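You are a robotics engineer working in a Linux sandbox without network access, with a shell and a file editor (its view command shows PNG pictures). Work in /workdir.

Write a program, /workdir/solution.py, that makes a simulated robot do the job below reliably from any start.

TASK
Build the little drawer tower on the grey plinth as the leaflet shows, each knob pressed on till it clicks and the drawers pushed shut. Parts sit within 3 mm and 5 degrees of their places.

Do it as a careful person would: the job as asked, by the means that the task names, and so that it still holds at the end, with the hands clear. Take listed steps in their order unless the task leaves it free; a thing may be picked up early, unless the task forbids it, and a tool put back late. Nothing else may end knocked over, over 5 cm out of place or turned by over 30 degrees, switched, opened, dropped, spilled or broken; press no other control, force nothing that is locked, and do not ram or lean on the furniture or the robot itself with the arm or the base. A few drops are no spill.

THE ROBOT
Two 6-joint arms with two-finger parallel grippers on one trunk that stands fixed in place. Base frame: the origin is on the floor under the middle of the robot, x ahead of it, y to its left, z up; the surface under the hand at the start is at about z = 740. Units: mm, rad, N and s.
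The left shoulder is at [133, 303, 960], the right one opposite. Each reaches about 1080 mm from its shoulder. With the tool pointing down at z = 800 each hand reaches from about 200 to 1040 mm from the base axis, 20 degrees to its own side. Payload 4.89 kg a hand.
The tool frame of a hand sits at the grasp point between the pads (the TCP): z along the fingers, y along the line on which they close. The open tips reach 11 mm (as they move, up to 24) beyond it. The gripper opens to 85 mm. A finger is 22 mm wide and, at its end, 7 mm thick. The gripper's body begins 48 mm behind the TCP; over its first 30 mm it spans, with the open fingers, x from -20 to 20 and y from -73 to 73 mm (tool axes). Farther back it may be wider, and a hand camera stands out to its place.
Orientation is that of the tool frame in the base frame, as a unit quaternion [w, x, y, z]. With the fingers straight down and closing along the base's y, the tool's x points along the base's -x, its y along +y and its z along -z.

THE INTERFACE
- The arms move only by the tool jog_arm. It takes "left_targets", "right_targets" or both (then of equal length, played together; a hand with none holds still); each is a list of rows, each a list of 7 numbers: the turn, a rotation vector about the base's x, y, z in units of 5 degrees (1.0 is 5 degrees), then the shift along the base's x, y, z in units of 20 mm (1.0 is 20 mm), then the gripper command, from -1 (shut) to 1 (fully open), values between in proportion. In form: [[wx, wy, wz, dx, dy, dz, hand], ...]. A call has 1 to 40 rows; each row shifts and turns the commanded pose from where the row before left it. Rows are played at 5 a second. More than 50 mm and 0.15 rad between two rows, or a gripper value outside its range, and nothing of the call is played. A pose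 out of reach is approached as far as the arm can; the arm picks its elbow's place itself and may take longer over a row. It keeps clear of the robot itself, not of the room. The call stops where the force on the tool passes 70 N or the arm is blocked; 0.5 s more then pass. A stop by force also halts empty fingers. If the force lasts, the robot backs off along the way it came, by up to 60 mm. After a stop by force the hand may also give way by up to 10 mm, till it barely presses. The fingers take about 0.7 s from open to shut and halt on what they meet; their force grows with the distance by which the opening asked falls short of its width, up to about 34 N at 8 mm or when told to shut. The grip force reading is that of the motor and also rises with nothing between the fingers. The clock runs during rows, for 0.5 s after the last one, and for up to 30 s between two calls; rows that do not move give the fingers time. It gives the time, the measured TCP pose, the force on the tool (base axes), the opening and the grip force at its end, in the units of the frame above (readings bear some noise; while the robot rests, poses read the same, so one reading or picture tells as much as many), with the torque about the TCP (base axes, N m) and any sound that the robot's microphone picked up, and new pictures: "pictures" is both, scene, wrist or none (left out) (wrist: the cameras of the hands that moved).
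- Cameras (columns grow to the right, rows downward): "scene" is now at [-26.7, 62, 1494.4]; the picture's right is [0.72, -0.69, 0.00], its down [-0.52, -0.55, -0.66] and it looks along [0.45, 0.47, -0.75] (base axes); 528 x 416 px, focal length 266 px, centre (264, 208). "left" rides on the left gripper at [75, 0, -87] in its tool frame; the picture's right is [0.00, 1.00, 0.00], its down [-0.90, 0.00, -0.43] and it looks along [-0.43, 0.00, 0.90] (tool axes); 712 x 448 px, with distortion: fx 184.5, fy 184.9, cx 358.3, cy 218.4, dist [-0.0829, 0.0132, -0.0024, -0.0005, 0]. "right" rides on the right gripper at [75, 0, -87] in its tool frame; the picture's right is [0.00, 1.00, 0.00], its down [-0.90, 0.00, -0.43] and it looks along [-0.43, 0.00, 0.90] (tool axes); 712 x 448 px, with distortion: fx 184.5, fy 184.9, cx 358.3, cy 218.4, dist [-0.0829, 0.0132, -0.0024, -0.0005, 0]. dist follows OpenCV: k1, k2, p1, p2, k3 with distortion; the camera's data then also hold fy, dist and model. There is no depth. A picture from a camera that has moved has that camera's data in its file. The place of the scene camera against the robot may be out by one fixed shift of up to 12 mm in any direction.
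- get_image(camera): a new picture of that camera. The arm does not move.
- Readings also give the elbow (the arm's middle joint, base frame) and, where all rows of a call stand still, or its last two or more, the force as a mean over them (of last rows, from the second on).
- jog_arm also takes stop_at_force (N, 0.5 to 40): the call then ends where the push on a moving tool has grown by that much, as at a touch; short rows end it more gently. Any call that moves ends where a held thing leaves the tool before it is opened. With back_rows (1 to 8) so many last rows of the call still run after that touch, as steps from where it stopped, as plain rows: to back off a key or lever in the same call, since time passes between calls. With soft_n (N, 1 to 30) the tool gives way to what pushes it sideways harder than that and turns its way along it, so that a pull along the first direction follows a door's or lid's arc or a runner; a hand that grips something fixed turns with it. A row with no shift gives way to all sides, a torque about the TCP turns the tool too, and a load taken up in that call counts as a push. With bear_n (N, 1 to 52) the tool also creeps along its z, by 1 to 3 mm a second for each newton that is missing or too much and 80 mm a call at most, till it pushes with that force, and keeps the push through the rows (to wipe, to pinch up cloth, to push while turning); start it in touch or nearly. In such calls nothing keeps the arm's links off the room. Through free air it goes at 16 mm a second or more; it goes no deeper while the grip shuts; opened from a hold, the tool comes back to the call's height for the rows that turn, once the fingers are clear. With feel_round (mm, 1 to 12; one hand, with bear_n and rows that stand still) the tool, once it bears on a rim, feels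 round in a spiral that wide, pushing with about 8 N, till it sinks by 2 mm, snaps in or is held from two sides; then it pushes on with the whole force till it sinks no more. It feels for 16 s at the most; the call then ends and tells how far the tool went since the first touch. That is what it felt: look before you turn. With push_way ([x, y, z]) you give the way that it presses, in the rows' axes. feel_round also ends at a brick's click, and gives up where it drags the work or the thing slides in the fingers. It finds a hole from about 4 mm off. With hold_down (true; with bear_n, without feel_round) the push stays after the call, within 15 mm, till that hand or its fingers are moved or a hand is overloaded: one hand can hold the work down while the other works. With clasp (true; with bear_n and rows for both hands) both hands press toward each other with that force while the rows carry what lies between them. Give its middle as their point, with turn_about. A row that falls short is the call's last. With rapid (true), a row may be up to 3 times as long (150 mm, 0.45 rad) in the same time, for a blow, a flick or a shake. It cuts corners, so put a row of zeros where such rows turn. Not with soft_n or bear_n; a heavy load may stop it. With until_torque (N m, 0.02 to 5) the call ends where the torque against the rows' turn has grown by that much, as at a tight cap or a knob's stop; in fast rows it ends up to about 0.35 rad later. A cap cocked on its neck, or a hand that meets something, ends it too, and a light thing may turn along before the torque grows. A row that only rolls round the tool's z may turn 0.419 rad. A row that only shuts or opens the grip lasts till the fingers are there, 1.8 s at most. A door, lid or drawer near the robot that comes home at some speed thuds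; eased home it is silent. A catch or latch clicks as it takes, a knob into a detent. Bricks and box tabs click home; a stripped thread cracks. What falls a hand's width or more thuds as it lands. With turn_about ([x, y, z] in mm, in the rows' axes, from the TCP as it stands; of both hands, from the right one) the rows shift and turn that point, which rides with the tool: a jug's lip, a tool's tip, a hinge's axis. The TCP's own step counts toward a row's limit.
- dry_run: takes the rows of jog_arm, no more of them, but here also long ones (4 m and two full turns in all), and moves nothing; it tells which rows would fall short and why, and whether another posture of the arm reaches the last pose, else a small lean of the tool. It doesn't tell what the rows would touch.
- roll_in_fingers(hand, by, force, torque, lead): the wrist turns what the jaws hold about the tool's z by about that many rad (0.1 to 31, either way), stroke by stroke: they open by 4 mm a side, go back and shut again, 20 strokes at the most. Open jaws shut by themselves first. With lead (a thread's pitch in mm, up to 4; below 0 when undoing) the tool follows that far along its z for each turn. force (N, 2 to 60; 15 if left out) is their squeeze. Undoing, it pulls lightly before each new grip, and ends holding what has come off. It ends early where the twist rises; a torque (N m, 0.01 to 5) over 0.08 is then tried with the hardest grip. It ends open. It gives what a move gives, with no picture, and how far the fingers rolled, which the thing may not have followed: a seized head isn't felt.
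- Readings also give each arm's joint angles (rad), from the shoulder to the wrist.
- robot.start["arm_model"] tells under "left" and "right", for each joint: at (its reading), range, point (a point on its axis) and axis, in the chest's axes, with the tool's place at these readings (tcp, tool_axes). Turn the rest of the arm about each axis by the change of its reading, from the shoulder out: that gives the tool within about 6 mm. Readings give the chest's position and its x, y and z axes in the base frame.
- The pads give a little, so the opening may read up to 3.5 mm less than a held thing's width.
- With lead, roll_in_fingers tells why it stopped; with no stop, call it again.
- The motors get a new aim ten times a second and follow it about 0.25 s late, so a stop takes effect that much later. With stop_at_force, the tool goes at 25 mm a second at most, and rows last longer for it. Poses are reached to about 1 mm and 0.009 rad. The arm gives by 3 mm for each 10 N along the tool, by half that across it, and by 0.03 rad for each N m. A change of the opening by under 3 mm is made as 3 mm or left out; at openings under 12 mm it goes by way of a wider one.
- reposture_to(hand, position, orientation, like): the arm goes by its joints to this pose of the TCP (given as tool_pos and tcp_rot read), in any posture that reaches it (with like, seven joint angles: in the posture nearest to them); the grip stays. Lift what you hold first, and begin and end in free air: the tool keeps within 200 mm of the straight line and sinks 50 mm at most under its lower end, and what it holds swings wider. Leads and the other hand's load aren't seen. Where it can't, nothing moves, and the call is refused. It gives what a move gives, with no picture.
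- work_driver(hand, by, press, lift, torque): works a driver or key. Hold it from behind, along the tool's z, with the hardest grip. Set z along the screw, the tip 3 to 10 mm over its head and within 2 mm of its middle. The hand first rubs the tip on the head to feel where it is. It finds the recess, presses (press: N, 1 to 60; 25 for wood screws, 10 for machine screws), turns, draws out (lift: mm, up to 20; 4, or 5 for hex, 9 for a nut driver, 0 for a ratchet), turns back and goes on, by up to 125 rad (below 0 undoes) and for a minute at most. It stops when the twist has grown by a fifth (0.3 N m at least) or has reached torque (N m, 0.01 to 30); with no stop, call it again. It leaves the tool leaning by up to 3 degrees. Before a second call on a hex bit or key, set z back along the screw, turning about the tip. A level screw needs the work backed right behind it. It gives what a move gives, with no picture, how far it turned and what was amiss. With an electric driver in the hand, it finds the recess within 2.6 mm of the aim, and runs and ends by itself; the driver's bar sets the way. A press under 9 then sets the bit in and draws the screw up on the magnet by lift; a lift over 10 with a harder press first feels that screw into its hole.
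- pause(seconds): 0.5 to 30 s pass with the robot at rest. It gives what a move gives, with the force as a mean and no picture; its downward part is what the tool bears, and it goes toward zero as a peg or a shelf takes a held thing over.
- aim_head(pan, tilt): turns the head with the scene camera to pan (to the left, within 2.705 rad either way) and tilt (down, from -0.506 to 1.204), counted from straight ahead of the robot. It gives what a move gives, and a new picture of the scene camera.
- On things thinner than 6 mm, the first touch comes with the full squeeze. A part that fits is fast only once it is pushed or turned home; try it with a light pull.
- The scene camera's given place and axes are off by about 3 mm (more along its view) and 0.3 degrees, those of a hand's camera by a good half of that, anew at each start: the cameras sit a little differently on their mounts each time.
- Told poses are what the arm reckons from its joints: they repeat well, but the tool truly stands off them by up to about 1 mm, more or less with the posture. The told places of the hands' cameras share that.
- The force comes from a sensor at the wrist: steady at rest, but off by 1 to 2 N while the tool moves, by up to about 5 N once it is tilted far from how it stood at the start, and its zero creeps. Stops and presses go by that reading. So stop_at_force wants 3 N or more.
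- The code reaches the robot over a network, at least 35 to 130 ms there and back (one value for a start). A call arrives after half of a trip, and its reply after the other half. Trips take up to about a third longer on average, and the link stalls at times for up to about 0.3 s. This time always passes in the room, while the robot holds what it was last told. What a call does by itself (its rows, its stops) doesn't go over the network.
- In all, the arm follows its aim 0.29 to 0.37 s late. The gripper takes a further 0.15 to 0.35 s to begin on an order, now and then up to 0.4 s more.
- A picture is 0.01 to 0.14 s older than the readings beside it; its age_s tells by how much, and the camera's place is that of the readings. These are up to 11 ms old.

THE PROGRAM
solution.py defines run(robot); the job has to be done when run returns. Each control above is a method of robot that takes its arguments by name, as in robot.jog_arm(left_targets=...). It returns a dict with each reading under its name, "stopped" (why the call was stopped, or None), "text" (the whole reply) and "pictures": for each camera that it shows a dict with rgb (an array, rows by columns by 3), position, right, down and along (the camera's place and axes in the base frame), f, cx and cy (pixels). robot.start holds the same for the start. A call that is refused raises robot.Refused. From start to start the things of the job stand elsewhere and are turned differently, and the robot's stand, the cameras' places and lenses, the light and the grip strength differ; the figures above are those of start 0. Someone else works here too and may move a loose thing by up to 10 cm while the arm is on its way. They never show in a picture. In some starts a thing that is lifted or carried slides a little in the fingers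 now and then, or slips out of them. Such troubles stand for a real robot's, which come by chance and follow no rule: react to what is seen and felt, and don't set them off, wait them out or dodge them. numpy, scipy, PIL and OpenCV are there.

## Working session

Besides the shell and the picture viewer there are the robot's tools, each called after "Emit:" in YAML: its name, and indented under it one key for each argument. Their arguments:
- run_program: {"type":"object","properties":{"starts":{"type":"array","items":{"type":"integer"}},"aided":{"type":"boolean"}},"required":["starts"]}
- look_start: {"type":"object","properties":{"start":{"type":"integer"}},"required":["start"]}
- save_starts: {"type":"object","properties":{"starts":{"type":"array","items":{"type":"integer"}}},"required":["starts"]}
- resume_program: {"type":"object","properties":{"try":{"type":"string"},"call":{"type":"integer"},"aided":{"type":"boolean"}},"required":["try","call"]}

Start 0 reads:
clock: 0.0
left_tool_pos: [423.3, 489.3, 1041.2]
left_tcp_rot: [0.0, 0.0, 1.0, 0.0]
left_contact_force: [0.0, 0.0, 0.0]
left_ft_torque: [0.0, 0.0, 0.0]
left_gripper_width: 85.2
left_grasp_force: 0.0
left_joint angles: [-0.56, -0.335, 0.0, 2.107, 1.772, 1.571, -0.559]
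left_elbow: [-54.2, 339.9, 1360.9]
right_tool_pos: [472.5, 47.6, 1002.2]
right_tcp_rot: [0.0, 0.0, 1.0, 0.0]
right_contact_force: [0.0, 0.0, 0.0]
right_ft_torque: [0.0, 0.0, 0.0]
right_gripper_width: 85.2
right_grasp_force: 0.1
right_joint angles: [0.632, 0.325, 0.0, 1.553, 1.878, 1.571, 0.63]
right_elbow: [164.9, -335.0, 1362.9]
chest position: [0.1, -0.2, 959.9]
chest axes: [[1.0, 0.0, 0.0], [0.0, 1.0, 0.0], [0.0, 0.0, 1.0]]
head pan, tilt: [0.806, 0.855]
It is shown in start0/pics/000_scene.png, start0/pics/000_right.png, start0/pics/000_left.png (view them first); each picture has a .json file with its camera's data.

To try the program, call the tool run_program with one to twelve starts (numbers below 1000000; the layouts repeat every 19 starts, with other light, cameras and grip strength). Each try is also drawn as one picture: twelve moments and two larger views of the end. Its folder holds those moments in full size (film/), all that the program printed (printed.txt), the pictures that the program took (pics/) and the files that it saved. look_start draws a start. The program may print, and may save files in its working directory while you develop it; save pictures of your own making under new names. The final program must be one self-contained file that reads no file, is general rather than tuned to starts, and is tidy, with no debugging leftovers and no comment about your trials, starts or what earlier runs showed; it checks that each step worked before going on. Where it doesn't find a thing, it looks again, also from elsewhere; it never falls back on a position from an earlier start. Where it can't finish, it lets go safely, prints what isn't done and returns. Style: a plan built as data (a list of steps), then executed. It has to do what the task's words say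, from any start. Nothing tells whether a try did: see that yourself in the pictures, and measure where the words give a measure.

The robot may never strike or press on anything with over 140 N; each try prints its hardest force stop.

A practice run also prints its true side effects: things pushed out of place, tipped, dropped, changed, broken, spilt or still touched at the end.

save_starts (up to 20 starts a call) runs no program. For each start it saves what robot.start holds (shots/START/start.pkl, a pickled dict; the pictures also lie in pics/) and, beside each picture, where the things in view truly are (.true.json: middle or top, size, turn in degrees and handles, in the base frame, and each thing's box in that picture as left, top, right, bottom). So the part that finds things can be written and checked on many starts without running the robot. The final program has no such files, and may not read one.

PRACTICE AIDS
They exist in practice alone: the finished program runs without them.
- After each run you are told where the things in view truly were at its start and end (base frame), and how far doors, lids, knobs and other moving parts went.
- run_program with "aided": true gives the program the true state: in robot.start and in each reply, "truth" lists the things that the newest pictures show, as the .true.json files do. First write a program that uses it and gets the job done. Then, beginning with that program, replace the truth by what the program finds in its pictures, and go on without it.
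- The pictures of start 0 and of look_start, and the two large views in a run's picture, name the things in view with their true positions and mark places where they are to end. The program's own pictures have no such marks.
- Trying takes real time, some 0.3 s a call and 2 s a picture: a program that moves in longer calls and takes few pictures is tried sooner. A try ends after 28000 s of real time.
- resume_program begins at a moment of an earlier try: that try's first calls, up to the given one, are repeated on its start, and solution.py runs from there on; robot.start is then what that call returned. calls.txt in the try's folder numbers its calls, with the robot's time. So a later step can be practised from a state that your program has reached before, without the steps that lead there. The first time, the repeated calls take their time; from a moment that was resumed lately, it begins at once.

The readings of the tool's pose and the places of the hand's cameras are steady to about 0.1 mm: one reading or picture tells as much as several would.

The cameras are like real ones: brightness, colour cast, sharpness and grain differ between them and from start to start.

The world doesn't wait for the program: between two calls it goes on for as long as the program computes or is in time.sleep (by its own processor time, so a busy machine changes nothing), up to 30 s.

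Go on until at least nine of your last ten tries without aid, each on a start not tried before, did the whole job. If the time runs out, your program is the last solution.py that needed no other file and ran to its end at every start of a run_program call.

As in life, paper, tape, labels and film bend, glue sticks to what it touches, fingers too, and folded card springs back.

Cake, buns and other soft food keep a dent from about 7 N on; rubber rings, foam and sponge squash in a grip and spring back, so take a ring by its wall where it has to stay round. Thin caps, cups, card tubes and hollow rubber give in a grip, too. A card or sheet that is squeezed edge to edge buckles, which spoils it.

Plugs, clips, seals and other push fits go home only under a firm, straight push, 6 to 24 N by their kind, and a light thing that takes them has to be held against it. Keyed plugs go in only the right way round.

```bash
cd /workdir; ls -laR . | head -50; cat start0/pics/*.json; nproc; free -g; python3 -c "import cv2,scipy,numpy;print(cv2.__version__,scipy.__version__,numpy.__version__)"
```

```text
.:
total 16
drwxr-xr-x  4 agent agent 4096 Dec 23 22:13 .
drwxr-xr-x 22 root  root  4096 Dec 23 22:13 ..
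drwxr-xr-x  2 agent agent 4096 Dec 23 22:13 pics
drwxr-xr-x  3 agent agent 4096 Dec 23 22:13 start0

./pics:
total 8
drwxr-xr-x 2 agent agent 4096 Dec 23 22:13 .
drwxr-xr-x 4 agent agent 4096 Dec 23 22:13 ..

./start0:
total 12
drwxr-xr-x 3 agent agent 4096 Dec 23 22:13 .
drwxr-xr-x 4 agent agent 4096 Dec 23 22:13 ..
drwxr-xr-x 2 agent agent 4096 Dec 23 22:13 pics

./start0/pics:
total 1192
drwxr-xr-x 2 agent agent   4096 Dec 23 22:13 .
drwxr-xr-x 3 agent agent   4096 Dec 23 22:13 ..
-rw-r--r-- 1 agent agent    270 Jan  1  1970 000_left.json
-rw-r--r-- 1 agent agent 497894 Jan  1  1970 000_left.png
-rw-r--r-- 1 agent agent    270 Jan  1  1970 000_right.json
-rw-r--r-- 1 agent agent 407066 Jan  1  1970 000_right.png
-rw-r--r-- 1 agent agent    193 Jan  1  1970 000_scene.json
-rw-r--r-- 1 agent agent 288310 Jan  1  1970 000_scene.png
{"position": [348.6, 489.5, 1127.9], "right": [-0.0007, 1.0, -0.0], "down": [0.9021, 0.0006, 0.4315], "along": [0.4315, 0.0004, -0.9021], "f": 184.5, "cx": 358.3, "cy": 218.4, "fy": 184.9, "dist": [-0.0829, 0.0132, -0.0024, -0.0005, 0], "model": "radial", "age_s": 0.05}{"position": [396.6, 47.7, 1089.3], "right": [-0.0011, 1.0, 0.0002], "down": [0.902, 0.0008, 0.4317], "along": [0.4317, 0.0006, -0.902], "f": 184.5, "cx": 358.3, "cy": 218.4, "fy": 184.9, "dist": [-0.0829, 0.0132, -0.0024, -0.0005, 0], "model": "radial", "age_s": 0.018}{"position": [-26.7, 62.0, 1494.4], "right": [0.7223, -0.6916, 0.0], "down": [-0.522, -0.5452, -0.656], "along": [0.4537, 0.4738, -0.7548], "f": 266.1, "cx": 264.0, "cy": 208.0, "age_s": 0.048}2
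               total        used        free      shared  buff/cache   available
Mem:               3           0           3           0           0           3
Swap:              0           0           0
4.12.0 1.16.1 2.3.5
```

View /workdir/start0/pics/000_scene.png

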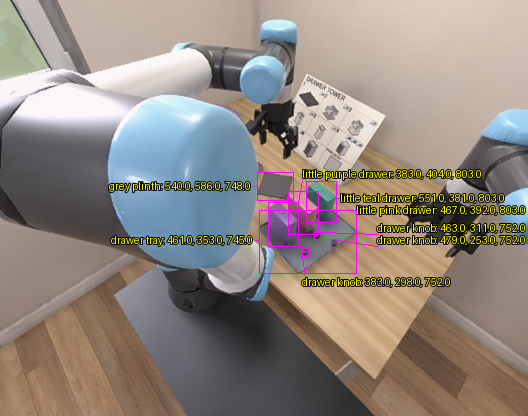

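View /workdir/start0/pics/000_right.png

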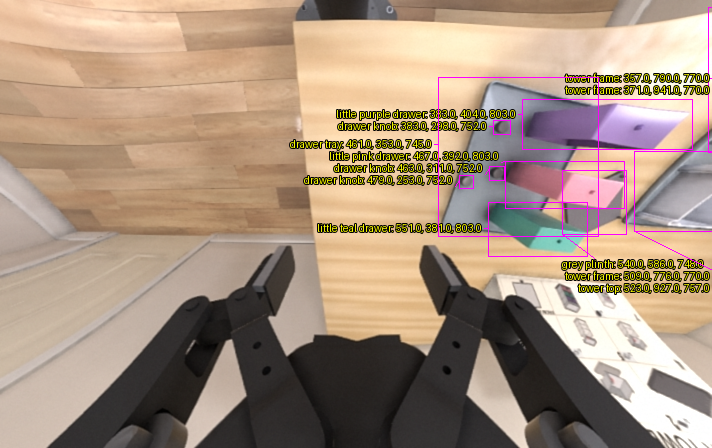

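View /workdir/start0/pics/000_left.png

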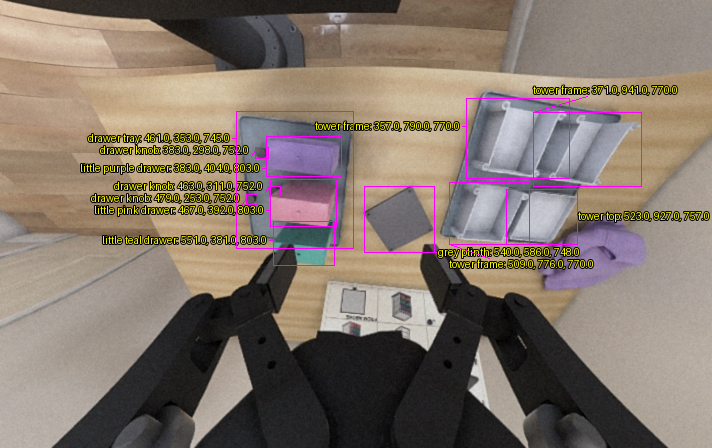

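Emit:
save_starts:
  starts: [0,1,2,3,4,5,6,7,8,9,10,11,12,13,14,15,16,17,18]

```text
shots/0: start.pkl, pics/000_scene.true.json, pics/000_right.true.json, pics/000_left.true.json
shots/1: start.pkl, pics/000_scene.true.json, pics/000_right.true.json, pics/000_left.true.json
shots/2: start.pkl, pics/000_scene.true.json, pics/000_right.true.json, pics/000_left.true.json
shots/3: start.pkl, pics/000_scene.true.json, pics/000_right.true.json, pics/000_left.true.json
shots/4: start.pkl, pics/000_scene.true.json, pics/000_right.true.json, pics/000_left.true.json
shots/5: start.pkl, pics/000_scene.true.json, pics/000_right.true.json, pics/000_left.true.json
shots/6: start.pkl, pics/000_scene.true.json, pics/000_right.true.json, pics/000_left.true.json
shots/7: start.pkl, pics/000_scene.true.json, pics/000_right.true.json, pics/000_left.true.json
shots/8: start.pkl, pics/000_scene.true.json, pics/000_right.true.json, pics/000_left.true.json
shots/9: start.pkl, pics/000_scene.true.json, pics/000_right.true.json, pics/000_left.true.json
shots/10: start.pkl, pics/000_scene.true.json, pics/000_right.true.json, pics/000_left.true.json
shots/11: start.pkl, pics/000_scene.true.json, pics/000_right.true.json, pics/000_left.true.json
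shots/12: start.pkl, pics/000_scene.true.json, pics/000_right.true.json, pics/000_left.true.json
shots/13: start.pkl, pics/000_scene.true.json, pics/000_right.true.json, pics/000_left.true.json
shots/14: start.pkl, pics/000_scene.true.json, pics/000_right.true.json, pics/000_left.true.json
shots/15: start.pkl, pics/000_scene.true.json, pics/000_right.true.json, pics/000_left.true.json
shots/16: start.pkl, pics/000_scene.true.json, pics/000_right.true.json, pics/000_left.true.json
shots/17: start.pkl, pics/000_scene.true.json, pics/000_right.true.json, pics/000_left.true.json
shots/18: start.pkl, pics/000_scene.true.json, pics/000_right.true.json, pics/000_left.true.json
```

```bash
cd /workdir; ls shots/0 shots/0/pics; cat shots/0/pics/000_left.true.json; echo; python3 -c "
import pickle
d=pickle.load(open('shots/0/start.pkl','rb'))
for k,v in d.items():
    if k=='pictures':
        for c,p in v.items(): print(c,{a:(b if a!='rgb' else b.shape) for a,b in p.items()})
    else: print(k,':',v)
"
```

```text
shots/0:
pics
start.pkl

shots/0/pics:
000_left.json
000_left.png
000_left.true.json
000_right.json
000_right.png
000_right.true.json
000_scene.json
000_scene.png
000_scene.true.json
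{"time_s": 0.0, "things": [{"name": "grey plinth", "centre": [540.0, 586.0, 748.0], "size": [128.0, 122.0, 17.0], "yaw": 32.0, "tilt": 0, "foot_top_z": [740.0, 757.0], "box": [364, 186, 434, 252]}, {"name": "tower frame", "centre": [357.0, 790.0, 770.0], "size": [126.0, 118.0, 53.0], "yaw": -95.0, "tilt": 0, "foot_top_z": [744.0, 797.0], "box": [466, 98, 569, 178]}, {"name": "little pink drawer", "centre": [467.0, 392.0, 803.0], "size": [96.0, 41.0, 119.0], "yaw": -98.0, "tilt": 0, "foot_top_z": [744.0, 863.0], "box": [270, 179, 336, 226]}, {"name": "tower frame", "centre": [371.0, 941.0, 770.0], "size": [126.0, 118.0, 53.0], "yaw": -95.0, "tilt": 0, "foot_top_z": [744.0, 797.0], "box": [533, 112, 641, 186]}, {"name": "little teal drawer", "centre": [551.0, 381.0, 803.0], "size": [96.0, 41.0, 119.0], "yaw": -98.0, "tilt": 0, "foot_top_z": [744.0, 863.0], "box": [273, 221, 334, 265]}, {"name": "tower frame", "centre": [509.0, 776.0, 770.0], "size": [126.0, 118.0, 53.0], "yaw": -95.0, "tilt": 0, "foot_top_z": [744.0, 797.0], "box": [449, 182, 529, 244]}, {"name": "little purple drawer", "centre": [383.0, 404.0, 803.0], "size": [96.0, 41.0, 119.0], "yaw": -98.0, "tilt": 0, "foot_top_z": [744.0, 863.0], "box": [266, 136, 341, 176]}, {"name": "tower top", "centre": [523.0, 927.0, 757.0], "size": [128.0, 122.0, 27.0], "yaw": -95.0, "tilt": 0, "foot_top_z": [744.0, 771.0], "box": [506, 189, 577, 244]}, {"name": "drawer knob", "centre": [383.0, 298.0, 752.0], "size": [21.0, 21.0, 17.0], "yaw": 82.0, "tilt": 0, "foot_top_z": [744.0, 761.0], "box": [255, 147, 268, 158]}, {"name": "drawer knob", "centre": [479.0, 253.0, 752.0], "size": [21.0, 21.0, 17.0], "yaw": -51.0, "tilt": 0, "foot_top_z": [744.0, 761.0], "box": [246, 194, 257, 204]}, {"name": "drawer knob", "centre": [463.0, 311.0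, 752.0], "size": [21.0, 21.0, 17.0], "yaw": 75.0, "tilt": 0, "foot_top_z": [744.0, 761.0], "box": [269, 186, 280, 195]}, {"name": "drawer tray", "centre": [461.0, 353.0, 745.0], "size": [220.0, 270.0, 11.0], "yaw": -98.0, "tilt": 0, "foot_top_z": [740.0, 751.0], "box": [236, 111, 353, 248]}]}
stopped : None
text : clock: 0.0
left_tool_pos: [423.3, 489.3, 1041.2]
left_tcp_rot: [0.0, 0.0, 1.0, 0.0]
left_contact_force: [0.0, 0.0, 0.0]
left_ft_torque: [0.0, 0.0, 0.0]
left_gripper_width: 85.2
left_grasp_force: 0.0
left_joint angles: [-0.56, -0.335, 0.0, 2.107, 1.772, 1.571, -0.559]
left_elbow: [-54.2, 339.9, 1360.9]
right_tool_pos: [472.5, 47.6, 1002.2]
right_tcp_rot: [0.0, 0.0, 1.0, 0.0]
right_contact_force: [0.0, 0.0, 0.0]
right_ft_torque: [0.0, 0.0, 0.0]
right_gripper_width: 85.2
right_grasp_force: 0.1
right_joint angles: [0.632, 0.325, 0.0, 1.553, 1.878, 1.571, 0.63]
right_elbow: [164.9, -335.0, 1362.9]
chest position: [0.1, -0.2, 959.9]
chest axes: [[1.0, 0.0, 0.0], [0.0, 1.0, 0.0], [0.0, 0.0, 1.0]]
head pan, tilt: [0.806, 0.855]
clock : 0.0
left_tool_pos : [423.3, 489.3, 1041.2]
left_tcp_rot : [0.0, 0.0, 1.0, 0.0]
left_contact_force : [0.0, 0.0, 0.0]
left_ft_torque : [0.0, 0.0, 0.0]
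left_gripper_width : 85.2
left_grasp_force : 0.0
left_joint angles : [-0.56, -0.335, 0.0, 2.107, 1.772, 1.571, -0.559]
left_elbow : [-54.2, 339.9, 1360.9]
right_tool_pos : [472.5, 47.6, 1002.2]
right_tcp_rot : [0.0, 0.0, 1.0, 0.0]
right_contact_force : [0.0, 0.0, 0.0]
right_ft_torque : [0.0, 0.0, 0.0]
right_gripper_width : 85.2
right_grasp_force : 0.1
right_joint angles : [0.632, 0.325, 0.0, 1.553, 1.878, 1.571, 0.63]
right_elbow : [164.9, -335.0, 1362.9]
chest position : [0.1, -0.2, 959.9]
chest axes : [[1.0, 0.0, 0.0], [0.0, 1.0, 0.0], [0.0, 0.0, 1.0]]
head pan, tilt : [0.806, 0.855]
scene {'position': array([ -26.7,   62. , 1494.4]), 'right': array([ 0.7223, -0.6916,  0.    ]), 'down': array([-0.522 , -0.5452, -0.656 ]), 'along': array([ 0.4537,  0.4738, -0.7548]), 'f': 266.1, 'cx': 264.0, 'cy': 208.0, 'age_s': 0.048, 'rgb': (416, 528, 3)}
right {'position': array([ 396.6,   47.7, 1089.3]), 'right': array([-1.1e-03,  1.0e+00,  2.0e-04]), 'down': array([9.020e-01, 8.000e-04, 4.317e-01]), 'along': array([ 4.317e-01,  6.000e-04, -9.020e-01]), 'f': 184.5, 'cx': 358.3, 'cy': 218.4, 'fy': 184.9, 'dist': array([-0.0829,  0.0132, -0.0024, -0.0005,  0.    ]), 'model': 'radial', 'age_s': 0.018, 'rgb': (448, 712, 3)}
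left {'position': array([ 348.6,  489.5, 1127.9]), 'right': array([-7.e-04,  1.e+00, -0.e+00]), 'down': array([9.021e-01, 6.000e-04, 4.315e-01]), 'along': array([ 4.315e-01,  4.000e-04, -9.021e-01]), 'f': 184.5, 'cx': 358.3, 'cy': 218.4, 'fy': 184.9, 'dist': array([-0.0829,  0.0132, -0.0024, -0.0005,  0.    ]), 'model': 'radial', 'age_s': 0.05, 'rgb': (448, 712, 3)}
arm_model : {'left': {'at': [-0.55938, -0.33441, 0.0, 2.10661, 1.77203, 1.57062, -0.55903], 'range': [[-2.96706, 2.96706], [-1.65806, 1.95477], [0.0, 0.0], [0.03491, 2.86234], [-1.15192, 4.76475], [-2.96706, 2.96706], [-3.05433, 3.05433]], 'point': [[60.0, 420.0, 0.0], [133.2, 303.0, 0.0], [133.2, 303.0, 0.0], [-54.5, 340.0, 401.5], [271.0, 543.9, 323.0], [338.4, 436.2, 323.0], [423.2, 489.3, 223.0]], 'axis': [[0.0, 0.0, -1.0], [-0.5307, 0.8475, 0.0], [0.0, 0.0, 0.0], [-0.5307, 0.8475, 0.0], [0.5307, -0.8475, 0.0], [0.8475, 0.5307, -0.0002], [0.0001, 0.0002, 1.0]], 'slides': [False, False, False, False, False, False, False], 'tcp': [423.2, 489.3, 81.0], 'tool_axes': [[-1.0, -0.0005, 0.0001], [-0.0005, 1.0, -0.0002], [-0.0001, -0.0002, -1.0]]}, 'right': {'at': [0.63146, 0.32376, 0.0, 1.55422, 1.8785, 1.57097, 0.63076], 'range': [[-2.96706, 2.96706], [-1.65806, 1.95477], [0.0, 0.0], [0.03491, 2.86234], [-1.15192, 4.76475], [-2.96706, 2.96706], [-3.05433, 3.05433]], 'point': [[60.0, -420.0, 0.0], [-21.5, -308.6, 0.0], [-21.5, -308.6, 0.0], [165.0, -334.5, 402.9], [466.6, -113.9, 284.4], [391.6, -11.4, 284.4], [472.4, 47.6, 184.4]], 'axis': [[0.0, 0.0, 1.0], [-0.5903, 0.8072, 0.0], [0.0, 0.0, 0.0], [-0.5903, 0.8072, 0.0], [0.5903, -0.8072, 0.0], [-0.8072, -0.5903, -0.0005], [0.0004, 0.0002, -1.0]], 'slides': [False, False, False, False, False, False, False], 'tcp': [472.5, 47.7, 42.4], 'tool_axes': [[-1.0, -0.0008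, -0.0004], [-0.0008, 1.0, 0.0002], [0.0004, 0.0002, -1.0]]}}
```

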